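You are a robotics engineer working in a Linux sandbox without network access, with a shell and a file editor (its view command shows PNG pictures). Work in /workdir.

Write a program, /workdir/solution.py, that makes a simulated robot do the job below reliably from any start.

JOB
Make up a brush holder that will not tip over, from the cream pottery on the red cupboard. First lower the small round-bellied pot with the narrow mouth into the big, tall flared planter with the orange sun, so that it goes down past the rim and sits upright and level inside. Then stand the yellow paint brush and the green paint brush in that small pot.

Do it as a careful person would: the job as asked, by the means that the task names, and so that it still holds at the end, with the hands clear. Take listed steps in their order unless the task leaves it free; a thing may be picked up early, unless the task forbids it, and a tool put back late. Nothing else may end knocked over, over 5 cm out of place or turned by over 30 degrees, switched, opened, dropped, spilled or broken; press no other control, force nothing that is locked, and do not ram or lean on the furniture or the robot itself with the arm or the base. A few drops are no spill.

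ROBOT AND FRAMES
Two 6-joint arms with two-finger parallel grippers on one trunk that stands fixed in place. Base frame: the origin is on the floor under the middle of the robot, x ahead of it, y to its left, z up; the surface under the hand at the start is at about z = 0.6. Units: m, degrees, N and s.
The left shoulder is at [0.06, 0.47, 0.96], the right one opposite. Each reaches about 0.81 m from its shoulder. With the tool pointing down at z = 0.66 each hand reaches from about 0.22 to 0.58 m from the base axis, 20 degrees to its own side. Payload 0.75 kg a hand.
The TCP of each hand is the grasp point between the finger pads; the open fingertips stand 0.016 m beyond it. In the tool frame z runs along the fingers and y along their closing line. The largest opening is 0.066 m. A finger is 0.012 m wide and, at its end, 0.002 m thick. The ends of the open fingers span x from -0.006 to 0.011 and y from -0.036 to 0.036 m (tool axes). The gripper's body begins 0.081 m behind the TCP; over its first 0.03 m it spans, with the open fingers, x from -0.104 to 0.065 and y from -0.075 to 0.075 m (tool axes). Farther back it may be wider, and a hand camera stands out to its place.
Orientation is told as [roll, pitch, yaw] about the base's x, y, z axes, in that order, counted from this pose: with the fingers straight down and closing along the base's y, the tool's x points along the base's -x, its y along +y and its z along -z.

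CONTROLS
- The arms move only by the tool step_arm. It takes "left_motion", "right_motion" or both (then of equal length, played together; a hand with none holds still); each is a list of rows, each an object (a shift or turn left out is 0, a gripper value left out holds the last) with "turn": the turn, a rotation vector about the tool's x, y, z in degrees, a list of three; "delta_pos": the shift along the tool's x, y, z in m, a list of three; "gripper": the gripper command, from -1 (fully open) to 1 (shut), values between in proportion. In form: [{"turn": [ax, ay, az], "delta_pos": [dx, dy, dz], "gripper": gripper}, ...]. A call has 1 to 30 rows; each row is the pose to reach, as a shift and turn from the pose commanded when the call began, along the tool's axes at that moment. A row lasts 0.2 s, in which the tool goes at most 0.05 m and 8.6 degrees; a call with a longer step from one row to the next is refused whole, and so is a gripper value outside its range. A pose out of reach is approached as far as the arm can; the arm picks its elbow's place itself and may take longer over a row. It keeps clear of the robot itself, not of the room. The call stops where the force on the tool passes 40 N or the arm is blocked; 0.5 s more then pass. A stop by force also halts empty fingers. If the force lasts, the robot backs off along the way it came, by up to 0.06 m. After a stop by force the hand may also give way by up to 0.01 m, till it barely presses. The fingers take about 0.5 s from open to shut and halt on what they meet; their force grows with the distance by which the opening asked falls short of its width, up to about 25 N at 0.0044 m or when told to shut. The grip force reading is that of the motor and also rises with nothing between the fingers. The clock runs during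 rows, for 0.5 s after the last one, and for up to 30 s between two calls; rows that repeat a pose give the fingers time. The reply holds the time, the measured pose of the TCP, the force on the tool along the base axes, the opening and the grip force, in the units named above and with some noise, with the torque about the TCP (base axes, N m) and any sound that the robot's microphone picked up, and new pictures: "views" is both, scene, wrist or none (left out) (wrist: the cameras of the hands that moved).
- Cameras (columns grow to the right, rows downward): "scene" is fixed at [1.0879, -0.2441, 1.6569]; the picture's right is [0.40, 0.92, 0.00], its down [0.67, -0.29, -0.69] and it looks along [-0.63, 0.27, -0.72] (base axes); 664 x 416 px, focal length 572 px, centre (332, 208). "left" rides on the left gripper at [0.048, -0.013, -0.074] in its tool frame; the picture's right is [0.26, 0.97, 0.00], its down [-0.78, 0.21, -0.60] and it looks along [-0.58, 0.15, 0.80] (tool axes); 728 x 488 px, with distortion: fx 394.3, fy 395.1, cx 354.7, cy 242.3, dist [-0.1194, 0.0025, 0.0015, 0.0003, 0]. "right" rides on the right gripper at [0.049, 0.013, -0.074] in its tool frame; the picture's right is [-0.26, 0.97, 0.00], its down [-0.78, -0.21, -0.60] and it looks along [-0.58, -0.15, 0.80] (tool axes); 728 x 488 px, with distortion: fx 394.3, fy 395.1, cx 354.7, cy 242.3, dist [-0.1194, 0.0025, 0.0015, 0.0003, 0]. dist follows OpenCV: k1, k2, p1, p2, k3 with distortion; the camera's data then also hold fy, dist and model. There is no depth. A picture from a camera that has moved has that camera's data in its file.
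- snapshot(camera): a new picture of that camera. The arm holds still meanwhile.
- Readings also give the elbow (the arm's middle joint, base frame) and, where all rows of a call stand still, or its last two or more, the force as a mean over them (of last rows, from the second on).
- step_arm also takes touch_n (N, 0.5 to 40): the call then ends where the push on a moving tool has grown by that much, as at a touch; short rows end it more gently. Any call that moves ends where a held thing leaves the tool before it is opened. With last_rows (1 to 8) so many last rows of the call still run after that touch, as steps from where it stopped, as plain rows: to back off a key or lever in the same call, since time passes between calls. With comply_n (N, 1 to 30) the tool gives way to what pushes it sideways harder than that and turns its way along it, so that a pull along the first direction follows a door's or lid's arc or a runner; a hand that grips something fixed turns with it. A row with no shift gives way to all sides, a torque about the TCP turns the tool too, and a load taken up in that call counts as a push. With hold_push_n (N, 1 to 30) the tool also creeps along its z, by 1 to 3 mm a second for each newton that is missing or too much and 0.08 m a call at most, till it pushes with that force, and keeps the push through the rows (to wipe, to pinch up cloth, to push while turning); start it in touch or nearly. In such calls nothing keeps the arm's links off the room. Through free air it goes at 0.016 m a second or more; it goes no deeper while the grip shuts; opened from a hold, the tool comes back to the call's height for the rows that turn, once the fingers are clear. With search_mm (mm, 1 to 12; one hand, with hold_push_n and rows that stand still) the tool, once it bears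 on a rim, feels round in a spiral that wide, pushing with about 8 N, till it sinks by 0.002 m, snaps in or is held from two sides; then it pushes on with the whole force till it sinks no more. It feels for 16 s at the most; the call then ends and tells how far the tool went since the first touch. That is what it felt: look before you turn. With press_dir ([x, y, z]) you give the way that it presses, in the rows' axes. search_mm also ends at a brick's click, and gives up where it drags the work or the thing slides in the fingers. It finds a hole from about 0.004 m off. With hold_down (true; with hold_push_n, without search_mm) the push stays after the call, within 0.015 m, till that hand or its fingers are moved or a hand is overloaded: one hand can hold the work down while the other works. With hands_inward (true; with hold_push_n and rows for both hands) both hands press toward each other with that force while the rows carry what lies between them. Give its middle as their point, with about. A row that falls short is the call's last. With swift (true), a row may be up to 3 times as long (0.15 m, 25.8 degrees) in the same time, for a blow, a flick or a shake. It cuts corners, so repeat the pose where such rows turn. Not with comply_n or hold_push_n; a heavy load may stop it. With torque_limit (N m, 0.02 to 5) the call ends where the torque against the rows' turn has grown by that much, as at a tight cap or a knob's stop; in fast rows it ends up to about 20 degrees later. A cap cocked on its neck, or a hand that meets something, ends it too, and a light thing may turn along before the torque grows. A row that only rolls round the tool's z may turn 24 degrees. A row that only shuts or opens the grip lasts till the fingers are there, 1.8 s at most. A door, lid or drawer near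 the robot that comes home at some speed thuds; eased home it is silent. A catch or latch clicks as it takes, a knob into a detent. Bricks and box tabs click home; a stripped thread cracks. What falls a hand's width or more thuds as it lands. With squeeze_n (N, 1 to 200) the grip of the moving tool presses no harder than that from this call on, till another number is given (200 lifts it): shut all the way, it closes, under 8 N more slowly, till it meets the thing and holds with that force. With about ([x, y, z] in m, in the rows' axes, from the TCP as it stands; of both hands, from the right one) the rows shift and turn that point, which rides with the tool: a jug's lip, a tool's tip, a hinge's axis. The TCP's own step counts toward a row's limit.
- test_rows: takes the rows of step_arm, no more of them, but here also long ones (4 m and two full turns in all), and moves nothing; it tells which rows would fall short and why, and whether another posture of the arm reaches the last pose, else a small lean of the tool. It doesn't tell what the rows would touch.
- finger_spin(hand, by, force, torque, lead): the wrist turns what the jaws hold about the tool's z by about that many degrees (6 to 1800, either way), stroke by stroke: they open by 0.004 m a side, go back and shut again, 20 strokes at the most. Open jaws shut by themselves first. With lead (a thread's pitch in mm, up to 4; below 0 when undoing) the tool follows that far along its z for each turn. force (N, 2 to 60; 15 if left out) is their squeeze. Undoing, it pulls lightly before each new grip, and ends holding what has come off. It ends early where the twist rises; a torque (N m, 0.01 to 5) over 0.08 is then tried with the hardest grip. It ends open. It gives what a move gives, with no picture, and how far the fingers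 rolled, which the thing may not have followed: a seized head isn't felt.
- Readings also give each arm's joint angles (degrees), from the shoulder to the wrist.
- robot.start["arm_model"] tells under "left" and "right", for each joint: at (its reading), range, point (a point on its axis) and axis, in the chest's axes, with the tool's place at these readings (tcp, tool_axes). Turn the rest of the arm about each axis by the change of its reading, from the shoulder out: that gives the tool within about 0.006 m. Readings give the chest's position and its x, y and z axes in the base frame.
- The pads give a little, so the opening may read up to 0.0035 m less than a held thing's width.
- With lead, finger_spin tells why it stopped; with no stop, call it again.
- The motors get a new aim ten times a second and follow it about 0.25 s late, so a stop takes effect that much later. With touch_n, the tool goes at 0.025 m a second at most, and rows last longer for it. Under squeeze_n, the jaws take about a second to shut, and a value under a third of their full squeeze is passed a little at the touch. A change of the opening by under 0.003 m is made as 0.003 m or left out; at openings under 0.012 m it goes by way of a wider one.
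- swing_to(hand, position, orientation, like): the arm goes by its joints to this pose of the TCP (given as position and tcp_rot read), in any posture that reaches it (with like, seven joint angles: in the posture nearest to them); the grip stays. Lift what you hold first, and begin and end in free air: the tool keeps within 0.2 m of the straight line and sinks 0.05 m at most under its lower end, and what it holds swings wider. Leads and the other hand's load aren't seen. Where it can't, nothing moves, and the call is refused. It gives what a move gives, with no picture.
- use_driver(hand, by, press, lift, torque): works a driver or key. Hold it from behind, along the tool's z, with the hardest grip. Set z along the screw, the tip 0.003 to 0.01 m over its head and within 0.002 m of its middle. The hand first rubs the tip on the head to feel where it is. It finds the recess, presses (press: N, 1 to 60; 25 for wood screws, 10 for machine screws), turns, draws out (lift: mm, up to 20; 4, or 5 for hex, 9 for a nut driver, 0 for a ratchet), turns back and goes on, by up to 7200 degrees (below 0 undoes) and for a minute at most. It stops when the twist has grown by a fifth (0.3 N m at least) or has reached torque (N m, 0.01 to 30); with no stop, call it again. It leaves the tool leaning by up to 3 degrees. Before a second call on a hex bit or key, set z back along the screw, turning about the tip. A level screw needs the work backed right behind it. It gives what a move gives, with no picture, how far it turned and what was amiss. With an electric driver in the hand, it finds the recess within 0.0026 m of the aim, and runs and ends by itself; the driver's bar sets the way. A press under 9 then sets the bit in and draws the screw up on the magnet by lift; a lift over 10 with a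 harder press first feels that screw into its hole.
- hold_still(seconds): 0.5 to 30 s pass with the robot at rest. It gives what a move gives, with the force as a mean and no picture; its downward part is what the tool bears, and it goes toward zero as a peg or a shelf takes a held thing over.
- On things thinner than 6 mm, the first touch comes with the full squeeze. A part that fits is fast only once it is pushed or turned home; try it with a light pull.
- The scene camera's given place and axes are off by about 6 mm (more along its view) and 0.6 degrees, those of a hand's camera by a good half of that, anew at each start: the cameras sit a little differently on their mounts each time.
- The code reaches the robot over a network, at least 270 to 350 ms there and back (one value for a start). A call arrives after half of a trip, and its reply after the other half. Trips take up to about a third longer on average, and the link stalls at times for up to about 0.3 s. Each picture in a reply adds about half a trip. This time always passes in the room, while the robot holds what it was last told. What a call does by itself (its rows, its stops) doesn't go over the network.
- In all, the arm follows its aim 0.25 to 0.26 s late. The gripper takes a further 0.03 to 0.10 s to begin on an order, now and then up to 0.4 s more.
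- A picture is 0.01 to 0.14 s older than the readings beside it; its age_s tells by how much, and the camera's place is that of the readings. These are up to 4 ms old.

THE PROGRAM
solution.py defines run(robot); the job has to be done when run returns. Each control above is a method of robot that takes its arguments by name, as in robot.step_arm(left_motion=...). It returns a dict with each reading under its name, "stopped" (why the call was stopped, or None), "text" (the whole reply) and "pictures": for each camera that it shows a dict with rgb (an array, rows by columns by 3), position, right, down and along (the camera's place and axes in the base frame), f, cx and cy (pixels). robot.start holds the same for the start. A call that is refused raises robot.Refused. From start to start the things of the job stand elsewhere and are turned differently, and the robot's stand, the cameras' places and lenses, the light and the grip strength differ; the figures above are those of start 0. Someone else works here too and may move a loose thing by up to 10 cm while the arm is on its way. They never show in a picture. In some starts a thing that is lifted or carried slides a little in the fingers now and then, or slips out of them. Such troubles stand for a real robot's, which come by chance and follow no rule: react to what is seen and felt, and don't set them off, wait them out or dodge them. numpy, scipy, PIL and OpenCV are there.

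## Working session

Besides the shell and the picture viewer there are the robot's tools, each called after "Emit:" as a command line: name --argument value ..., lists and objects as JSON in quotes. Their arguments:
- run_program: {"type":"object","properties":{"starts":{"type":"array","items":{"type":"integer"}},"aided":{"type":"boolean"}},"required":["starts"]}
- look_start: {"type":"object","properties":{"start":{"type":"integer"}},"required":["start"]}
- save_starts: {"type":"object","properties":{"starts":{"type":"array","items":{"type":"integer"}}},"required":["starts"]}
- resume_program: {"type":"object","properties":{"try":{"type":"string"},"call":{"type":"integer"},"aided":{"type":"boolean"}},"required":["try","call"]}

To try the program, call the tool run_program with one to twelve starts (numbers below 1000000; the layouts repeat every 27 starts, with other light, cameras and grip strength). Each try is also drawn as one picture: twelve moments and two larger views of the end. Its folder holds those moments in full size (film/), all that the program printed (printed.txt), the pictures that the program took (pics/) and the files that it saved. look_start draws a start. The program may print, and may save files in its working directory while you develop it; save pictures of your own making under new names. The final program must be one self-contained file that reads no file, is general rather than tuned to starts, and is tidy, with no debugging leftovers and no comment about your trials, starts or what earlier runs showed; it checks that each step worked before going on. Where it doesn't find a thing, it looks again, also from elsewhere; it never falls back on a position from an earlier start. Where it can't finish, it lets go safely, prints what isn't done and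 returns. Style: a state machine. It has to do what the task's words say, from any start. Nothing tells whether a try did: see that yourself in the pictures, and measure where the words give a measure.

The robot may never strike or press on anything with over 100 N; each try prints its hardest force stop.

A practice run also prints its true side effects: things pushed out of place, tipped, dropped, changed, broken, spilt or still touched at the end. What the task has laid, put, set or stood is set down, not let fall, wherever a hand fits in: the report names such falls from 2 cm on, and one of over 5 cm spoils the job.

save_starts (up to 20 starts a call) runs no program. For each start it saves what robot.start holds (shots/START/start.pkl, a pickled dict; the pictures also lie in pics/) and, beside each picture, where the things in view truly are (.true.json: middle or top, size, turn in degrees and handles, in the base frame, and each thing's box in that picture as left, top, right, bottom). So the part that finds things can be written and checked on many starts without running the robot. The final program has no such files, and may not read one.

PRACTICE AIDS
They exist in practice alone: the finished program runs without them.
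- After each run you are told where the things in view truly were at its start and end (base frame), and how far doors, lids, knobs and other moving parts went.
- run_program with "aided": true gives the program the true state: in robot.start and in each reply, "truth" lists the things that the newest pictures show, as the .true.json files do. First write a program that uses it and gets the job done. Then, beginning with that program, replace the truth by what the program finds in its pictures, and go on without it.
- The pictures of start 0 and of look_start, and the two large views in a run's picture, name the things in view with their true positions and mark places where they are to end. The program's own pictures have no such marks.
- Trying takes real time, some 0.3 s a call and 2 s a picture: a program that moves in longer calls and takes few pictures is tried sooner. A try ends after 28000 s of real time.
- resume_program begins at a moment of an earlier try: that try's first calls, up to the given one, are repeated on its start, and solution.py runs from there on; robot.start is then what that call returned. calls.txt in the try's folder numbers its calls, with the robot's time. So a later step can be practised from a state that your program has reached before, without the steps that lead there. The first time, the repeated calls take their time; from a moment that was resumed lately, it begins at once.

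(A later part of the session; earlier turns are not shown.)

```bash
cd /workdir && cat src/i_job.py
```

```text
# ---------------------------------------------------------------- the job as a state machine

MAX_SETBACKS, MAX_PLANS = 16, 28
HELD_WIDTH = (0.001, 0.011)        # openings at which the fingers hold a wall or a handle
LEVEL = 10 * DEG                   # a pot that stands on its base is seen to lean less than this
HARD_PLAN = 8                      # a plan that costs more is a reason to make room
TASKS = {"pot": "the small pot does not sit level in the planter",
         "yellow": "the yellow brush does not stand in the pot",
         "green": "the green brush does not stand in the pot"}


class Job:
    """Each state is a method that does one step, checks it and returns the next state."""

    def __init__(self, robot):
        self.robot, self.world = robot, World()
        for hand in HANDS:
            self.world.note_reading(hand, read_arm(hand, robot.start))
        self.arms = {hand: Arm(robot, self.world, hand) for hand in HANDS}
        self.pot, self.planter = self.world.things["pot"], self.world.things["planter"]
        self.order = [self.world.things[name] for name in TASKS]
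        self.brushes = self.order[1:]
        self.eye = np.array(robot.start["pictures"]["scene"]["position"])
        self.parked, self.moving = set(), HANDS[0]
        self.looks = dict.fromkeys(HANDS, 0)                    # pictures that tied each hand to the room
        self.plans = dict.fromkeys(self.order, 0)
        self.failed = {thing: [] for thing in self.world.things.values()}
        self.misfits = {thing: [] for thing in self.order}
        self.slid = np.zeros(3)                                 # how far the planter has been slid
        self.setbacks = self.seatings = self.carries = 0
        self.plan = self.goal = self.wanted = None

    def run(self):
        state = self.survey
        while state:
            try:
                state = state()
            except (Setback, ArithmeticError, LookupError, ValueError) as setback:
                print("Setback:", setback)
                self.setbacks += 1
                state = self.recover if self.setbacks < MAX_SETBACKS else self.give_up

    # what is known

    def is_done(self, thing):
        if thing.inside is not goal_vessel(self.world, thing):
            return False
        pose = self.world.where(thing)
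        return thing is not self.pot or tilt(pose) < LEVEL and pose.p[2] < TOP + FLOOR + 0.006

    def to_do(self):
        """The things still to be dealt with. A pot that will not get more level is left as it is."""
        settled = self.pot.inside and (self.seatings > 2 or len(self.world.contents(self.planter)) > 1)
        left = [t for t in self.order if not self.is_done(t) and not (t is self.pot and settled)]
        if self.pot in left and self.plans[self.pot] >= MAX_PLANS:
            return []
        return [t for t in left if self.plans[t] < MAX_PLANS]

    def missing(self):
        return self.world.back is None or not all(t.known for t in (self.planter, self.pot, self.wanted))

    def held(self):
        return next((t for t in self.order if t.hand), None)

    def grips_something(self, hand):
        return HELD_WIDTH[0] < self.arms[hand].width < HELD_WIDTH[1]

    def grip_pose(self):
        thing = self.plan.thing
        return resting(thing, self.world.where(thing)) @ spun(self.plan.spin) @ self.plan.grip

    def goal_origin(self):
        """What `self.goal` is counted from: a goal in a vessel moves with the estimate of that vessel."""
        if self.plan.relay is not None:
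            return np.zeros(3)
        vessel = goal_vessel(self.world, self.plan.thing)
        if not vessel.known:
            raise Setback(f"{vessel} is no longer where it was")
        return self.world.where(vessel).p

    def goal_tool(self, share=0.0):
        """The tool pose that has the held thing at its goal, or this share of the way up from it."""
        thing, goal = self.plan.thing, self.goal.shifted(self.goal_origin())
        rise = goal_rise(self.world, thing, goal) if self.plan.relay is None else 0.03 * UP
        return goal.shifted(share * rise) @ self.world.local(thing).inv()

    # looking and going places

    def take_in(self, pictures):
        """Feeds pictures to the estimate and returns their views, that of the scene first."""
        views = [View(name, pictures[name], self.world.readings) for name in ("scene",) + HANDS if name in pictures]
        for view in views:
            observe(self.world, view)
            if view.camera != "scene" and view.matches() > 60:
                self.looks[view.camera] += 1
        return views

    def look(self, hand, scene=True):
        if self.held():
            self.world.allow_slide(self.held())
        pictures = self.arms[hand].rest(views="both" if scene else "wrist")["pictures"]
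        if self.held() and not self.grips_something(self.held().hand):
            raise Setback(f"{self.held()} is no longer in the hand")
        return self.take_in({name: p for name, p in pictures.items() if name in ("scene", hand)})

    def park(self, hand):
        if hand in self.parked:
            return
        self.moving = hand
        for q in choose_park(self.world, hand, self.eye):
            if self.arms[hand].travel(q):
                return self.parked.add(hand)
        raise Setback(f"no place to park the {hand} arm")

    def look_clear(self):
        """Takes a picture of the scene with both arms parked, and corrects what they had hidden before."""
        for hand in HANDS:
            self.park(hand)
        view = self.take_in(self.robot.snapshot(camera="scene")["pictures"])[0]
        find_back(self.world, view)
        mistaken = mistaken_vessels(self.world, view) if self.world.back else []
        for vessel in mistaken:
            self.world.forget(vessel)
        if mistaken:
            observe(self.world, view)

    def travel(self, hand, q, width=None):
        """Gets the other arm out of the way and goes to a true joint vector; tells whether there was a path."""
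        self.park(other_hand(hand))
        self.parked.discard(hand)
        self.moving, thing = hand, self.held()
        return self.arms[hand].travel(q, width, thing and (thing, self.world.local(thing)))

    def face(self, hand, targets, steep=False, avoid=()):
        """Points a hand's camera at the targets; tells whether that could be done."""
        self.park(other_hand(hand))
        q = choose_view(self.world, hand, targets, steep, avoid)
        return q is not None and self.travel(hand, q, FULL_OPEN)

    def look_round(self, centre, size):
        """Yields the views so far as the cameras look down on a place from up to three sides."""
        targets, scene, views = centre + size * heading(np.arange(4) * np.pi / 2), [], []
        first = min(HANDS, key=lambda hand: length(SHOULDER[hand] - centre) - 0.2 * (hand == self.moving))
        for hand in [first, first, other_hand(first), other_hand(first), first]:
            if len(views) < 3 and self.face(hand, targets, True, [view.fitted.p for view in views]):
                *scene, view = self.look(hand)
                views.append(view)
                yield scene + views

    def look_into(self, vessel):
        """Finds anew what is in a vessel, and looks whether a missing brush has come to rest at it."""
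        world, witnesses = self.world, {}
        brushes = [t for t in self.brushes if not t.known or t in world.contents(vessel)]
        for views in self.look_round(world.where(vessel).p + 0.12 * UP, 0.07):
            fits, count = views[-1].matched.get("pot", (0, 0))
            if self.pot.inside is vessel and fits < 0.55 * count:
                world.forget(self.pot)
                observe(world, views[-1])
            if not vessel.known:
                return
            witnesses = {t: locate_brush(world, views, t, vessel) for t in brushes if t.inside or not t.known}
            settled = vessel is not self.planter or self.is_done(self.pot)
            if len(views) > 2 and settled and all(count > 1 for count in witnesses.values()):
                break
        for brush, count in witnesses.items():
            if not count:
                world.forget(brush)

    def back_off(self, hand):
        """Leaves whatever the hand is close to, by the straight way that has most room."""
        arm, space = self.arms[hand], Space(self.world, hand)
        ways = unit([UP, UP - arm.tool.axis, -arm.tool.axis])
        q = inverse(hand, arm.tool.shifted(ways[:, None] * np.linspace(0.01, 0.06, 6)[:, None]))
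        room = np.minimum(space.clearance(np.nan_to_num(q), arm.width), 0.03).mean(1)
        room[space.slack(q)[:, -1].min(1) < -2 * DEG] = -1
        if room.max() > -1 and space.clearance(self.world.joints(hand), arm.width) < 0.04:
            arm.line(arm.tool.shifted(0.06 * ways[room.argmax()]))

    def press_down(self, hand, target):
        """Sinks onto a tool pose in which the fingertips or the load meet what is under them."""
        arm = self.arms[hand]
        arm.line(target.shifted(0.01 * UP), 0.012)
        arm.trim(target.shifted(0.01 * UP), 0.003)
        arm.line(target.shifted(-0.003 * UP), 0.006, free=False)

    # states

    def survey(self):
        self.take_in(self.robot.start["pictures"])
        for hand in HANDS:
            self.arms[hand].resync()
        self.look_clear()
        return self.decide

    def decide(self):
        if self.world.upset and self.pot.inside:
            return self.inspect
        to_do = self.to_do()
        if not to_do:
            return self.finish
        thing = self.wanted = self.pot if self.pot in to_do else min(to_do, key=lambda t: self.plans[t] // 7)
        self.plans[thing] += 1
        if self.missing():
            return self.search
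        if thing is self.pot and self.world.upset:
            return self.examine
        self.plan = choose_plan(self.world, thing, self.failed[thing], self.misfits[thing])
        hand = self.plan.hand if self.plan else nearest_hands(self.world.where(thing).p)[0]
        if self.looks[hand] < 2 or self.plan is None and self.plans[thing] % 2:
            self.looks[hand] += 1
            if self.face(hand, self.world.where(thing).apply(thing.spheres()[0][::5])):
                self.look(hand)
            return self.decide
        if self.plan is None or self.plan.cost > HARD_PLAN:
            others = [t for t in to_do if t is not thing and t.known]
            self.plan = choose_slide(self.world, [thing] + others, self.slid) or self.plan
        if self.plan is None:
            print(f"No way is seen to get {thing} to its place")
            self.plans[thing] += 6
            return self.decide
        return self.approach

    def search(self):
        """Looks for what is missing: with the arms out of the way, into the planter, then all along the top."""
        self.world.upset |= not self.pot.known
        self.look_clear()
        for hand in HANDS:
            if self.missing():
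                self.look(hand, scene=False)
        stops = []
        if self.planter.known:
            stops.append(self.world.where(self.planter).apply(self.planter.rings[-1, ::8]))
        if self.world.back is not None:
            normal, offset = self.world.back
            middle = (offset - TOP_DEPTH / 2) * normal + TOP * UP
            along = np.cross(UP, normal)
            patch = middle - 0.45 * normal[1] * along + 0.06 * heading(np.arange(3) * 2 * np.pi / 3)
            stops += [patch + side * along + depth * normal for side in (0, 0.2, -0.2, 0.4, -0.4)
                      for depth in (0.09, -0.09)]
        for targets in stops:
            if not self.missing():
                return self.decide
            for hand in nearest_hands(targets.mean(0)):
                if self.face(hand, targets):
                    self.look(hand)
                    break
        for vessel in self.world.vessels():
            if self.missing() and self.wanted in self.brushes and vessel.known and vessel.on_top:
                self.look_into(vessel)
        if self.missing():
            print(f"What is needed for {self.wanted} was not found")
            self.plans[self.wanted] += MAX_PLANS // 2
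        return self.decide

    def examine(self):
        """Looks at the pot from two places above it, to tell whether it still stands upright."""
        spot, views = self.world.middle(self.pot), []
        for views in self.look_round(spot, 0.05):
            if len(views) > 2:
                break
        score, pose = find_attitude(self.world, views[1:] or self.look(self.moving), spot)
        self.world.forget(self.pot)
        if score > 0.25:
            self.world.upset = False
            self.world.put_on_top(self.pot, pose, 0.004)
            self.look(self.moving)
        return self.decide

    def approach(self):
        hand, thing = self.plan.hand, self.plan.thing
        planned, start = self.grip_pose(), self.world.where(thing).p
        if not self.travel(hand, inverse(hand, hover(thing, planned)), opening(thing)):
            self.failed[thing].append((hand, planned))
            return self.decide
        self.world.loosen(thing, [0.002, 0.002, 0])
        view = self.look(hand)[-1]
        if thing.on_top and thing.known and self.world.evidence(view, thing)[0] < 0.1:
            self.world.forget(thing)
        if not thing.known or length(self.grip_pose().p - planned.p) > 0.015:
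            return self.decide
        if not np.isfinite(Space(self.world, hand).cost(top_stages(thing, self.grip_pose()[None]), -0.002)[0]):
            return self.decide
        if thing is self.planter:
            self.plan = self.plan._replace(relay=self.plan.relay.shifted(self.world.where(thing).p - start))
        self.arms[hand].trim(hover(thing, self.grip_pose()), 0.005)
        return self.push if self.plan.push else self.grasp

    def push(self):
        """Tips the fallen pot back onto its base by the top of its rim."""
        arm, target = self.arms[self.plan.hand], self.grip_pose()
        way, upright = righting_stroke(self.world.where(self.pot))
        self.misfits[self.pot].append(self.plan)
        arm.line(target, 0.012, POT_LOOSE)
        arm.trim(target)
        self.world.upset = True
        for point in way[1:]:
            arm.line(Pose(point, target.R), 0.005, free=False)
        self.world.put_on_top(self.pot, upright, 0.01)
        arm.line(hover(self.pot, arm.tool))
        return self.decide

    def grasp(self):
        hand, thing = self.plan.hand, self.plan.thing
        arm, target = self.arms[hand], self.grip_pose()
        self.failed[thing].append((hand, target))
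        dip = lies_flat(thing) * abs(target.R[2, 1]) * (arm.width - 0.008) / 2    # the lower fingertip lands first
        if lies_flat(thing):
            self.press_down(hand, target.shifted(dip * UP))
        else:
            arm.line(target, 0.012)
            arm.trim(target)
        self.look(hand, scene=False)
        if not thing.known or length(self.grip_pose().p - arm.tool.p) > 0.014:
            raise Setback(f"{thing} is not between the fingers")
        if dip > 0.001:
            arm.line(target.shifted(-0.003 * UP), 0.002, width=0.012, free=False)
        arm.shut()
        if not self.grips_something(hand):
            raise Setback(f"the fingers missed {thing}")
        if thing is self.planter:
            return self.slide
        miss = (arm.tool.inv() @ self.grip_pose()).p * [1, 0, 1]
        held = (spun(self.plan.spin if is_pottery(thing) else 0) @ self.plan.grip).inv().shifted(miss)
        turn = np.array([7, 1, 4] if is_pottery(thing) else [1, 4, 1]) * DEG
        self.world.put(thing, held, [0.001] * 3, turn, hand, pivot=np.zeros(3))
        self.carries = 0
        return self.lift

    def slide(self):
        """Draws the planter along the top, with the gripped side eased up so that it trails and cannot trip."""
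        arm, start = self.arms[self.plan.hand], self.world.where(self.planter).p
        tool, shift = arm.tool, (self.plan.relay.p - start) * [1, 1, 0]
        ease = 0.003 * UP if (tool.p - start) @ shift > 0 else 0
        self.slid += shift
        arm.line(tool.shifted(shift + ease), 0.004, free=False)
        arm.line(tool.shifted(shift), 0.004, free=False)
        moved = (arm.tool.p - tool.p) * [1, 1, 0]
        self.slid += moved - shift
        arm.rest(POT_OPEN, rows=2)
        self.world.put_on_top(self.planter, self.world.where(self.planter).shifted(moved), 0.004)
        for thing in self.world.contents(self.planter):
            self.world.put_inside(thing, self.world.where(thing).shifted(moved), thing.inside)
        arm.line(hover(self.planter, arm.tool))
        self.failed[self.planter].pop()
        return self.inspect

    def lift(self):
        thing, hand = self.held(), self.held().hand
        arm, pose = self.arms[hand], self.world.where(thing)
        low, rise = min(pose.p, pose.p + thing.height * pose.axis, key=lambda end: end[2]), 0.75 * way_up(arm.tool)
        for vessel in self.world.vessels():
            if vessel.on_top and length((low - self.world.where(vessel).p)[:2]) < vessel.radius:
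                rise = max(TOP + vessel.height + 0.022 - low[2], 0.01) * UP
        if self.world.beyond_lost(low) < 0.02:
            rise = (TOP + Brush.LENGTH + 0.03 - low[2]) * UP
        arm.line(arm.tool.shifted(rise), 0.012)
        colour, bare, _ = self.world.evidence(self.look(hand)[-1], thing)
        if bare > 0.3 and bare > colour:
            raise Setback(f"{thing} is not seen in the hand")
        return self.carry

    def choose_goal(self):
        """Picks the end pose that suits the grip as it now is; failing that, a place on the top."""
        thing, hand = self.held(), self.held().hand
        space, grip = Space(self.world, hand), self.world.local(thing).inv()[None]

        def best(poses, costs):
            costs = costs + 0.5 * length((inverse(hand, poses @ grip) - self.world.joints(hand)) * REACH)
            order = cheapest(np.nan_to_num(costs.ravel(), nan=np.inf, posinf=np.inf), 1)
            return poses[np.unravel_index(order[0], costs.shape)] if len(order) else None

        def best_on_top(spots, costs):
            costs = top_costs(space, thing, spots, grip)[:, 0] + costs[:, None]
            return best(spots[:, None] @ spun(spins(thing)[0]), costs)

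        goal, relay = None, self.plan.relay
        if self.carries <= 3 and relay is None and goal_vessel(self.world, thing).known:
            poses, costs = goal_poses(self.world, thing)
            goal = best(poses, costs + goal_costs(space, thing, poses, grip)[0])
        elif self.carries <= 3 and relay is not None and room_on_top(self.world, thing, relay[None])[0] > 0:
            goal = best_on_top(relay[None], np.zeros(1))
        if goal is None:
            spots, costs = free_spots(self.world, thing)
            goal = best_on_top(spots, costs + 0.5 * self.world.random.random(len(costs)))
            if goal is None:
                raise Setback(f"no place is seen for {thing}")
            if relay is None:
                self.misfits[thing].append(self.plan)
            self.plan = self.plan._replace(relay=resting(thing, goal))
        self.goal = goal.shifted(-self.goal_origin())

    def carry(self):
        thing, hand = self.held(), self.held().hand
        self.carries += 1
        if self.carries > 7:
            raise Setback(f"{thing} cannot be brought anywhere")
        self.choose_goal()
        planned = self.goal_tool(1)
        if not self.travel(hand, inverse(hand, planned)):
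            return self.carry
        self.look(hand)
        above = self.goal_tool(1)
        if length(above.p - planned.p) > 0.02 or length(rotvec(above.R @ planned.R.T)) > 6 * DEG:
            return self.carry
        self.arms[hand].trim(above, 0.005)
        return self.lower

    def lower(self):
        thing, hand = self.held(), self.held().hand
        arm = self.arms[hand]
        if self.plan.relay is None:
            halfway = self.goal_tool(0.5 if is_pottery(thing) else 0.7)
            arm.line(halfway)
            arm.trim(halfway)
            self.look(hand)
        bears_on_it = is_pottery(thing) or self.plan.relay is not None
        if bears_on_it:
            self.press_down(hand, self.goal_tool())
        else:
            arm.line(self.goal_tool(), 0.01, free=False)
        for _ in range(2):
            self.look(hand, scene=not bears_on_it)
            off = self.world.where(thing).p - self.goal.p - self.goal_origin()
            if off[2] < (0.004 if bears_on_it else 0.008) and length(off[:2]) < 0.015:
                return self.release
            if off[2] > 0.015 or length(off[:2]) >= 0.015:
                break
            arm.line(self.goal_tool().shifted(-0.004 * UP), 0.005, free=False)
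        if off[2] < 0.008 and length(off[:2]) < 0.015:
            return self.release
        raise Setback(f"{thing} does not go down to its place")

    def release(self):
        thing, hand = self.held(), self.held().hand
        arm, pose = self.arms[hand], self.world.where(thing)
        if self.plan.relay is not None:
            self.world.put_on_top(thing, pose, 0.004)
            arm.rest(POT_OPEN if is_pottery(thing) else POT_LOOSE, rows=2)
            arm.line(hover(thing, arm.tool))
            self.failed[thing].pop()
            self.look(hand)
            return self.decide
        if is_pottery(thing):
            upright = Pose(pose.p * [1, 1, 0] + (TOP + FLOOR) * UP, rot(np.cross(pose.axis, UP)) @ pose.R)
            self.world.put_inside(thing, upright, self.planter)
            self.seatings += 1
            arm.rest(POT_LOOSE, rows=2)
            arm.line(backed(arm.tool, 0.03))
            arm.line(arm.tool.shifted(0.04 * UP))
        else:
            self.world.put_inside(thing, pose, self.pot)
            arm.rest(BRUSH_OPEN, rows=2)
            arm.line(backed(arm.tool, 0.06))
        return self.inspect

    def inspect(self):
        """Checks what the planter now holds."""
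        self.world.upset &= not self.pot.inside
        if self.planter.known:
            self.look_into(self.planter)
        return self.decide

    def recover(self):
        """Goes on with what is still in the hand; else lets go, backs off and looks afresh."""
        hand, thing = self.moving, self.held()
        arm = self.arms[hand]
        if thing and self.grips_something(hand) and self.carries <= 7:
            self.carries += 1
            return self.lift
        self.world.upset = True
        if thing:
            self.let_go()
        elif arm.width < POT_LOOSE:
            arm.rest(POT_LOOSE, rows=2)
        with suppress(Setback):
            self.back_off(hand)
        self.look(hand)
        return self.decide

    def let_go(self):
        """Lowers what is held straight down until it bears on something, and opens the hand."""
        thing = self.held()
        arm = self.arms[thing.hand]
        lowest = self.world.where(thing).apply(thing.spheres()[0])[:, 2].min() - 0.01
        self.world.forget(thing)
        if self.grips_something(arm.hand):
            with suppress(Setback):
                arm.line(arm.tool.shifted((TOP - lowest) * UP), 0.008, free=False, touch_n=10)
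        arm.rest(POT_OPEN, rows=2)

    def finish(self):
        self.look_clear()
        return self.decide if self.to_do() else self.report

    def give_up(self):
        with suppress(Setback, ArithmeticError, LookupError, ValueError):
            if self.held():
                self.let_go()
            self.arms[self.moving].rest(max(self.arms[self.moving].width, POT_LOOSE))
            self.back_off(self.moving)
            for hand in HANDS:
                self.park(hand)
        return self.report

    def report(self):
        undone = [TASKS[thing.name] for thing in self.order if not self.is_done(thing)]
        if undone:
            print("Not done:", "; ".join(undone))
        else:
            print("Done: the pot sits in the planter and both brushes stand in it")


def run(robot):
    Job(robot).run()
```

```bash
cd /workdir && cat tr.sh && for s in 324 326 327 331 334 335; do echo "== $s"; ./tr.sh 030_start$s; done 2>&1 | cut -c1-600 | head -120
```

```text
#!/bin/sh
# tr.sh RUN  -> compact state list ; tr.sh RUN from to -> lines
f=$(ls -d /workdir/runs/$1)/trace.txt
if [ -z "$2" ]; then grep -n -E '^[a-zA-Z]|^  plan' $f | sed -E 's/^([0-9]+):([a-z_]{3})[a-z_]* +[a-z]* t=.*/\1\2/; s/^[0-9]+:  plan (.)[a-z]* (...)[a-z]*/[\1 \2/; s/ None$/]/; s/cost/c/; s/spin/r/' | tr '\n' ' '; echo; else sed -n "$2,$3p" $f | sed -E 's/ +/ /g; s/\[ /[/g; s/legs1 //' | cut -c1-${4:-170}; fi
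== 324
1sur 8dec 12dec [l pot g0 r0 c2.9] 14app 20gra 23lif 27car 31low 40rel 43ins 50dec 55dec [r yel s141 p25 r0 c0.7] 57app 61gra 65lif 69car 74low 82rel 84ins 94dec [l gre s80 p-15f r0 c5.2 [305.   77.9 604. ] 96app 100gra 104lif 108car 112low 116rel 120dec [r gre s141 p25 r0 c2.0] 122app 127gra 131lif 135car 137:SETBACK the right arm stopped in row 1 (right hand): the held thing left the tool; the commanded pose is now the measured one 138rec 142dec 143ins 153dec [r gre s141 p25 r10 c3.4] 155app 160gra 165lif 169car 175low 182rel 184ins 196dec 197fin 
== 326
1sur 8dec 12dec [l pot g0 r10 c2.9] 14app 18gra 21lif 25car 27:SETBACK the left arm stopped in row 5 (left hand): the held thing left the tool; the commanded pose is now the measured one 28rec 31dec 32exa 41dec [l pot g0 r0 c2.9] 43app 47gra 50lif 54car 59low 66rel 69ins 76dec [l yel s140 p15 r19 c3.6] 78app 83gra 88lif 92car 96low 104rel 106ins 115dec [l gre s140 p5 r10 c3.0] 117app 121gra 126lif 130car 135low 142rel 144ins 155dec 156fin 
== 327
1sur 8dec 12dec [r pot g0 r110 c2.9] 14app 18gra 21lif 23:SETBACK the right arm stopped in row 6 (right hand): the held thing left the tool; the commanded pose is now the measured one 24rec 27dec 28exa 37dec [r pot g0 r130 c2.9] 39app 43gra 46lif 48:SETBACK the right arm stopped in row 6 (right hand): the held thing left the tool; the commanded pose is now the measured one 49rec 52dec 53exa 62dec [r pot g0 r120 c2.9] 64app 68gra 71lif 75car 80low 88rel 91ins 98dec [r yel s140 p15 r-10 c2.2] 100app 104dec [r yel s140 p15 r-10 c1.6] 106app 110gra 115lif 119car 124low 131rel 133ins 142dec [r gre 
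== 331
1sur 8dec 12dec [l pot g21 r230 c3.8] 14app 18gra 21lif 25car 30low 37rel 40ins 47dec 52dec [r yel s105 p-5 r-10 c3.5 [ 300. -115.  604.] 54app 58gra 63lif 67car 71low 75rel 79dec [l yel s140 p15 r0 c0.2] 81app 86dec [l yel s140 p15 r0 c0.6] 88app 92gra 96lif 100car 105low 112rel 114ins 123dec [r gre s105 p5 r0 c4.6 [ 300. -140.  604.] 125app 130gra 134lif 138car 143low 147rel 151dec [l gre s140 p15 r0 c1.2] 153app 160gra 164lif 166:SETBACK the left arm stopped in row 7 (left hand): the held thing left the tool; the commanded pose is now the measured one 167rec 170dec 171ins 180dec [l gre s107
== 334
1sur 8dec 12dec [l pot g14 r260 c3.2] 14app 18gra 21lif 25car 30low 39rel 42ins 49dec 54dec [r yel s122 p5 r0 c3.6 [452.9 -70.  604. ] 56app 60gra 64lif 68car 73low 77rel 81dec [l yel s140 p15 r0 c0.2] 83app 88gra 94lif 98car 103low 110rel 112ins 121dec [l gre s105 p15 r0 c4.1 [452.9 145.  604. ] 123app 128gra 132lif 136car 140low 144rel 148dec [l gre s140 p15 r0 c1.1] 150app 154gra 158lif 160:SETBACK the left arm stopped in row 7 (left hand): the held thing left the tool; the commanded pose is now the measured one 161rec 165dec 166ins 175dec [l gre s141 p25 r0 c2.4] 177app 181gra 185lif 189ca
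== 335
1sur 8dec 12dec [l pot g0 r0 c2.9] 14app 18dec [l pot g-14 r20 c3.3] 20app 24gra 27lif 31car 36low 44rel 47ins 54dec 59dec [r yel s140 p15 r-10 c1.1] 61app 65gra 71lif 75car 80low 87rel 89ins 99dec [l gre s140 p5 r0 c3.1] 101app 105gra 109lif 113car 115:SETBACK the left arm stopped in row 10 (left hand): the held thing left the tool; the commanded pose is now the measured one 116rec 119dec 120ins 129dec [l gre s140 p-5f r0 c5.9 [570.  122.1 604. ] 131app 135gra 139lif 143car 147low 151rel 155dec [l gre s140 p15 r0 c2.0] 157app 161gra 166lif 168:SETBACK the left arm stopped in row 7 (left hand)
```

```bash
cd /workdir && cat src/a_kin.py src/b_view.py src/h_arm.py
```

```text
"""Builds a brush holder: the small pot goes into the planter, then both brushes into the pot.

The cameras are tied to the arms by a Kalman filter that matches outlines of the known shapes.
A sampling planner picks hand, grip and path, and a state machine runs the job.
"""
from collections import namedtuple
from contextlib import suppress

import cv2
import numpy as np
from scipy.sparse.csgraph import dijkstra
from scipy.spatial.transform import Rotation

# ---------------------------------------------------------------- geometry and kinematics

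HANDS = ("left", "right")
UP = np.array([0.0, 0.0, 1.0])
DOWN_POSE = np.diag([-1.0, 1.0, -1.0])
DEG = np.pi / 180

SHOULDER = {"left": np.array([0.06, 0.47, 0.96]), "right": np.array([0.06, -0.47, 0.96])}
UPPER, UPPER_BEND, FORE, HAND = 0.30585, 11.227 * DEG, 0.30, 0.1998
FLANGE = np.array([[0.0, 0, 1], [0, 1, 0], [-1, 0, 0]])
FULL_OPEN = 0.066


def other_hand(hand):
    return HANDS[hand == "left"]


def nearest_hands(point):
    return sorted(HANDS, key=lambda hand: length(SHOULDER[hand] - point))


def unit(v):
    v = np.asarray(v, float)
    return v / (length(v)[..., None] + 1e-12)


def length(v):
    return np.sqrt(np.sum(np.square(v), -1))


def rot(vec):
    vec = np.asarray(vec, float)
    return Rotation.from_rotvec(vec.reshape(-1, 3)).as_matrix().reshape(vec.shape + (3,))


def rotvec(R):
    return Rotation.from_matrix(R.reshape(-1, 3, 3)).as_rotvec().reshape(R.shape[:-1])


def axis_rot(axis, angle):
    """Rotation matrices about a coordinate axis for an array of angles."""
    angle = np.asarray(angle, float)
    c, s = np.cos(angle), np.sin(angle)
    i, j = (axis + 1) % 3, (axis + 2) % 3
    R = np.zeros(angle.shape + (3, 3))
    R[..., axis, axis] = 1
    R[..., i, i], R[..., j, j], R[..., i, j], R[..., j, i] = c, c, -s, s
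    return R


def heading(angle):
    angle = np.asarray(angle, float)
    return np.stack([np.cos(angle), np.sin(angle), np.zeros_like(angle)], -1)


def bearing(v):
    return np.arctan2(v[..., 1], v[..., 0])


def tilt(pose):
    return np.arccos(np.clip(pose.axis[..., 2], -1, 1))


def grid(*axes):
    """All combinations of the given values, one flat array for each axis."""
    return [a.ravel() for a in np.meshgrid(*axes, indexing="ij")]


class Pose:
    """A rigid pose, or an array of them that broadcasts like any numpy array."""

    def __init__(self, p, R):
        p, R = np.asarray(p, float), np.asarray(R, float)
        self.shape = np.broadcast_shapes(p.shape[:-1], R.shape[:-2])
        self.p, self.R = np.broadcast_to(p, self.shape + (3,)), np.broadcast_to(R, self.shape + (3, 3))

    def __getitem__(self, index):
        return Pose(self.p[index], self.R[index])

    def __matmul__(self, other):
        return Pose(self.p + (self.R @ other.p[..., None])[..., 0], self.R @ other.R)

    def inv(self):
        Rt = np.swapaxes(self.R, -1, -2)
        return Pose(-(Rt @ self.p[..., None])[..., 0], Rt)

    def apply(self, points):
        return self.p[..., None, :] + points @ np.swapaxes(self.R, -1, -2)

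    def shifted(self, offset):
        return Pose(self.p + offset, self.R)

    def toward(self, other, share):
        share = np.asarray(share, float)[..., None]
        return Pose(self.p + share * (other.p - self.p), rot(share * rotvec(other.R @ self.inv().R)) @ self.R)

    @property
    def axis(self):
        return self.R[..., 2]


def forward(hand, q):
    """Elbow, wrist and tool pose for joint vectors of any leading shape."""
    q = np.asarray(q, float)
    Rz = axis_rot(2, q[..., 0])
    elbow = SHOULDER[hand] + UPPER * (Rz @ axis_rot(1, q[..., 1] + UPPER_BEND))[..., 2]
    Rf = Rz @ axis_rot(1, q[..., 1] + q[..., 2])
    wrist = elbow + FORE * Rf[..., 0]
    R = Rf @ axis_rot(0, q[..., 3]) @ axis_rot(1, q[..., 4]) @ axis_rot(0, q[..., 5]) @ FLANGE
    return elbow, wrist, Pose(wrist + HAND * R[..., 2], R)


def tool_at(hand, q):
    return forward(hand, q)[2]


def inverse(hand, pose):
    """Elbow-up, wrist-down joint vectors for tool poses; NaN where a pose is out of reach."""
    w = pose.p - HAND * pose.axis - SHOULDER[hand]
    q0 = bearing(w)
    r = np.hypot(w[..., 0], w[..., 1])
    d = np.hypot(r, w[..., 2])
    with np.errstate(invalid="ignore"):
        a = np.arccos((UPPER ** 2 + d ** 2 - FORE ** 2) / (2 * UPPER * d))
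        b = np.arccos((FORE ** 2 + d ** 2 - UPPER ** 2) / (2 * FORE * d))
    rise = np.arctan2(w[..., 2], r)
    q1 = np.pi / 2 - rise - a - UPPER_BEND
    q2 = b - rise - q1
    M = np.swapaxes(axis_rot(2, q0) @ axis_rot(1, q1 + q2), -1, -2) @ pose.R @ FLANGE.T
    q4 = np.arccos(np.clip(M[..., 0, 0], -1, 1))
    q3 = np.arctan2(M[..., 1, 0], -M[..., 2, 0])
    q5 = np.arctan2(M[..., 0, 1], M[..., 0, 2])
    return np.stack([q0, q1, q2, q3, q4, q5], -1)


Reading = namedtuple("Reading", "q pose width angles")


def read_arm(hand, reply):
    R = Rotation.from_euler("xyz", reply[hand + "_tcp_rot"], degrees=True).as_matrix() @ DOWN_POSE
    a, s = reply[hand + "_joint angles"], -1 if hand == "left" else 1
    q = np.radians([s * a[0], a[1], a[3] - 90, s * a[4], a[5], s * a[6]])
    return Reading(q, Pose(reply[hand + "_position"], R), reply[hand + "_grip_width"], a)


# ---------------------------------------------------------------- pictures

def sample(image, u, outside=0.0):
    """Bilinear lookup of an image at pixel positions of any shape."""
    h, w = image.shape
    x, y = np.nan_to_num(u[..., 0], nan=-9), np.nan_to_num(u[..., 1], nan=-9)
    inside = (x >= 0) & (y >= 0) & (x < w - 1) & (y < h - 1)
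    x, y = np.where(inside, x, 0), np.where(inside, y, 0)
    i, j = y.astype(int), x.astype(int)
    a, b, flat, k = y - i, x - j, image.ravel(), i * w + j
    value = (1 - a) * ((1 - b) * flat[k] + b * flat[k + 1]) + a * ((1 - b) * flat[k + w] + b * flat[k + w + 1])
    return np.where(inside, value, outside)


def ramp(value, low, high):
    return np.clip((value - low) / (high - low), 0, 1)


class View:
    """One picture with its camera data, the arms' readings and its colour maps."""

    def __init__(self, camera, picture, readings):
        self.camera, self.readings = camera, dict(readings)
        u, _, v = np.linalg.svd(np.stack([picture["right"], picture["down"], picture["along"]], 1))
        self.given = Pose(picture["position"], u @ v)
        self.fitted = self.given       # the camera's pose as estimated with this picture
        self.matched = {}              # for each thing, how many of its points matched and how many were in view
        self.f = np.array([picture["f"], picture.get("fy", picture["f"])])
        self.centre = np.array([picture["cx"], picture["cy"]]) - 0.5
        self.dist = picture.get("dist", np.zeros(5))
        self.size = np.array(picture["rgb"].shape[1::-1])
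        R, G, B = cv2.split(cv2.GaussianBlur(picture["rgb"].astype("f4"), (0, 0), 0.7))
        peak = np.maximum(np.maximum(R, G), B)
        paint, greenness = np.clip((G - B) / (peak + 12), 0, 1), ramp(G / (R + 1), 1.0, 1.2)
        vivid = paint / 2 + np.log1p(np.maximum(G - B, 0) / 8) / 6
        red = (R > 28) & (R > 1.8 * G) & (R > 1.6 * B) & (G - B < 0.12 * R)
        self.maps = {
            "light": G,
            "shade": np.sqrt(peak),
            "dark": peak < 32,
            "red": red,
            "bare": red,
            "glow": (R - G) / np.percentile(np.r_[(R - G)[red], 100], 70),
            "ground": red | (G > 70) & (paint < 0.08),
            "cream": (G > 35) & (G > 0.28 * R) & (G - B > 0.03 * G) & (G < 1.15 * R),
            "blue": (B > 30) & (B > 1.6 * R) & (B > G),
            "paint": paint,
            "vivid": vivid,
            "yellow": vivid * (1 - greenness),
            "green": vivid * greenness,
        }
        self.maps = {name: image.astype("f4") for name, image in self.maps.items()}

    def matches(self):
        return sum(fits for fits, _ in self.matched.values())

    def at(self, name, u, blur=0, outside=0.0):
        if blur and (name, blur) not in self.maps:
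            self.maps[name, blur] = cv2.GaussianBlur(self.maps[name], (0, 0), blur)
        return sample(self.maps[(name, blur) if blur else name], u, outside)

    def pixels(self, points):
        """Pixel positions of points in the camera's frame."""
        x = points[..., :2] / np.maximum(points[..., 2:], 1e-3)
        r2 = np.minimum((x * x).sum(-1, keepdims=True), 2.4)
        k, a, b = self.dist, x[..., :1], x[..., 1:]
        skew = np.concatenate([2 * k[2] * a * b + k[3] * (r2 + 2 * a * a),
                               k[2] * (r2 + 2 * b * b) + 2 * k[3] * a * b], -1)
        return (x * (1 + k[0] * r2 + k[1] * r2 * r2) + np.where(r2 < 2.4, skew, 0)) * self.f + self.centre

    def shows(self, u, border=3):
        return np.all((u > border) & (u < self.size - 1 - border), -1)

    def across(self, u, normal, blur=0):
        """A lookup of the maps at so many pixels, or units of the blur, along the normals."""
        return lambda name, by: self.at(name, u + np.multiply(by, blur or 1)[..., None] * normal, blur)


def best_step(score, steps, reach):
    """Where each row of scores peaks within its reach, and whether the peak counts."""
    score = np.where(np.abs(steps) <= reach[:, None] + 0.5, score, 0)
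    weighted = score * (1 - 0.4 * np.square(steps / (reach[:, None] + 0.5)))
    rows, j = np.arange(len(score)), np.clip(weighted.argmax(1), 1, len(steps) - 2)
    before, peak, after = score[rows, j - 1], score[rows, j], score[rows, j + 1]
    fine = np.clip(0.5 * (before - after) / np.minimum(before - 2 * peak + after, -1e-6), -1, 1)
    offset = steps[j] + fine * (steps[1] - steps[0])
    return offset, (peak > 0.3) & (np.abs(offset) < reach)


# ---------------------------------------------------------------- moving an arm

class Setback(Exception):
    """A step did not go as planned."""


class Arm:
    """Moves one arm along joint paths and makes up for the lag that friction leaves in its joints."""

    def __init__(self, robot, world, hand):
        self.robot, self.world, self.hand = robot, world, hand
        self.command = world.readings[hand].q
        self.way = np.zeros(6)              # the way that each joint last went
        self.learned = np.zeros((2, 6))     # further lag when going up and going down

    @property
    def width(self):
        return self.world.readings[self.hand].width

    @property
    def tool(self):
        return self.world.tool(self.hand)

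    def lag(self, q, way):
        """The reading less the command, once the joints have come to rest after going these ways."""
        reach = length((forward(self.hand, q)[1] - SHOULDER[self.hand])[:2])
        rising = np.array([-0.12, -0.3, -0.7, -0.15, 0.55, -0.1]) * DEG + self.learned[0]
        falling = np.array([0.14, 0.2 + 3.2 * reach, 0.1, 0.1, 0.8, 0.25]) * DEG + self.learned[1]
        return np.where(way > 0, rising, np.where(way < 0, falling, 0))

    def send(self, commands, width=None, **options):
        """Plays rows through these joint commands, with one opening or one for each row; returns the last reply."""
        for first in range(0, len(commands), 30):
            batch = np.array(commands[first:first + 30])
            steps = tool_at(self.hand, self.command).inv() @ tool_at(self.hand, batch)
            rows = [{"delta_pos": p.tolist(), "turn": turn.tolist()} for p, turn in zip(steps.p, rotvec(steps.R) / DEG)]
            for row, gap in zip(rows, [] if width is None else np.atleast_1d(width)):
                row["gripper"] = float(np.clip(1 - 2 * gap / FULL_OPEN, -1, 1))
            try:
                reply = self.robot.step_arm(**{self.hand + "_motion": rows}, **options)
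            except self.robot.Refused as refusal:
                raise Setback(f"a move was refused ({refusal})")
            self.note(reply)
            self.command = batch[-1]
            if reply["stopped"] or "as far as the arm can" in reply["text"]:
                self.resync()
            if reply["stopped"]:
                raise Setback(f"the {self.hand} arm {reply['stopped']}")
        return reply

    def note(self, reply):
        for hand in HANDS:
            self.world.note_reading(hand, read_arm(hand, reply))

    def resync(self):
        """Rows count from the commanded pose; where that is not known, sets it to where the arm is."""
        reading = self.world.readings[self.hand]
        self.command, self.way = reading.q - [0, 0.4 * DEG, 0, 0, 0, 0], np.zeros(6)
        pose = tool_at(self.hand, self.command)
        angles = Rotation.from_matrix(pose.R @ DOWN_POSE).as_euler("xyz", degrees=True)
        try:
            self.note(self.robot.swing_to(hand=self.hand, position=pose.p.tolist(), orientation=angles.tolist(),
                                          like=list(reading.angles)))
        except self.robot.Refused:
            self.command = reading.q

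    def rest(self, width=None, rows=1, **options):
        return self.send([self.command] * rows, width, **options)

    def shut(self):
        """Closes the fingers in small steps, so that they do not jolt what they touch."""
        widths = np.r_[np.arange(self.width - 0.006, 0.007, -0.006), 0, 0]
        self.rest(widths, rows=len(widths))

    def follow(self, legs, step=0.04, width=None, free=True, **options):
        """Goes through legs of true joint vectors, `step` metres a row, with a short halt after each."""
        start = here = self.world.readings[self.hand].q
        last, commands, travel = self.command, [], np.zeros(6)
        for leg in legs:
            corners = [last]
            for there in self.world.motor_joints(self.hand, np.array(leg)):
                change = there - here
                way = np.where(np.abs(change) > 0.06 * DEG, np.sign(change), self.way)
                travel = np.where(way == self.way, travel, 0) + np.abs(change)
                corners += [here - self.lag(here, way), there - self.lag(there, way)]
                here, self.way = there, way
            corners = list(np.minimum(corners, Q_STOP))
            fine = np.vstack([np.linspace(a, b, int(np.abs(b - a).max() / (0.3 * DEG)) + 2)[:-1]
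                              for a, b in zip(corners, corners[1:])] + corners[-1:])
            tools = tool_at(self.hand, fine)
            turns = length(rotvec((tools[:-1].inv() @ tools[1:]).R))
            need = np.maximum(length(np.diff(tools.p, axis=0)) / step, turns / min(7 * DEG, 5 * step))
            clock = np.r_[0, np.cumsum(np.maximum(need, np.abs(np.diff(fine, axis=0)).max(1) / (9 * DEG)) + 1e-9)]
            ticks = np.linspace(0, clock[-1], int(clock[-1]) + 2)[1:]
            last = corners[-1]
            commands += list(np.stack([np.interp(ticks, clock, column) for column in fine.T], -1)) + [last]
        self.send(commands, width, **options)
        if free:
            q = self.world.readings[self.hand].q
            surprise = np.clip(q - here, -2 * DEG, 2 * DEG) * np.where(travel > 0.5 * DEG, 0.8, 0.5)
            self.learned += surprise * np.where([self.way >= 0, self.way <= 0], 1, 0.4)

    def line(self, goal, step=0.015, width=None, free=True, **options):
        """Goes straight to a true tool pose."""
        start = self.tool
        count = int(length(goal.p - start.p) / 0.015 + length(rotvec(goal.R @ start.R.T)) / (5 * DEG)) + 1
        q = inverse(self.hand, start.toward(goal, np.arange(1, count + 1) / count))
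        here = self.world.joints(self.hand)
        slack = Space(self.world, self.hand, other_arm=False).slack
        allowed = np.minimum(slack(here), 0) - np.array([10, 2, 10, 15, 7, 5]) * DEG
        if not (slack(q) > allowed).all() or np.abs(np.diff(np.vstack([here, q]), axis=0)).max() > 40 * DEG:
            raise Setback(f"a straight move is out of the {self.hand} arm's reach")
        self.follow([q], step, width, free, **options)

    def trim(self, goal, within=0.0035):
        """Closes what is left of the gap to a true tool pose."""
        for _ in range(2):
            if length(goal.p - self.tool.p) + 0.06 * length(rotvec(goal.R @ self.tool.R.T)) < within:
                return
            self.line(goal)

    def travel(self, goal, width=None, load=None):
        """Goes through free air to a true joint vector; tells whether there was a path."""
        space = Space(self.world, self.hand)
        path = space.path(self.world.joints(self.hand), goal, max(self.width, width or 0), load)
        if path is not None:
            self.follow([[q] for q in path], 0.02 if load else 0.04, width)
        return path is not None
```

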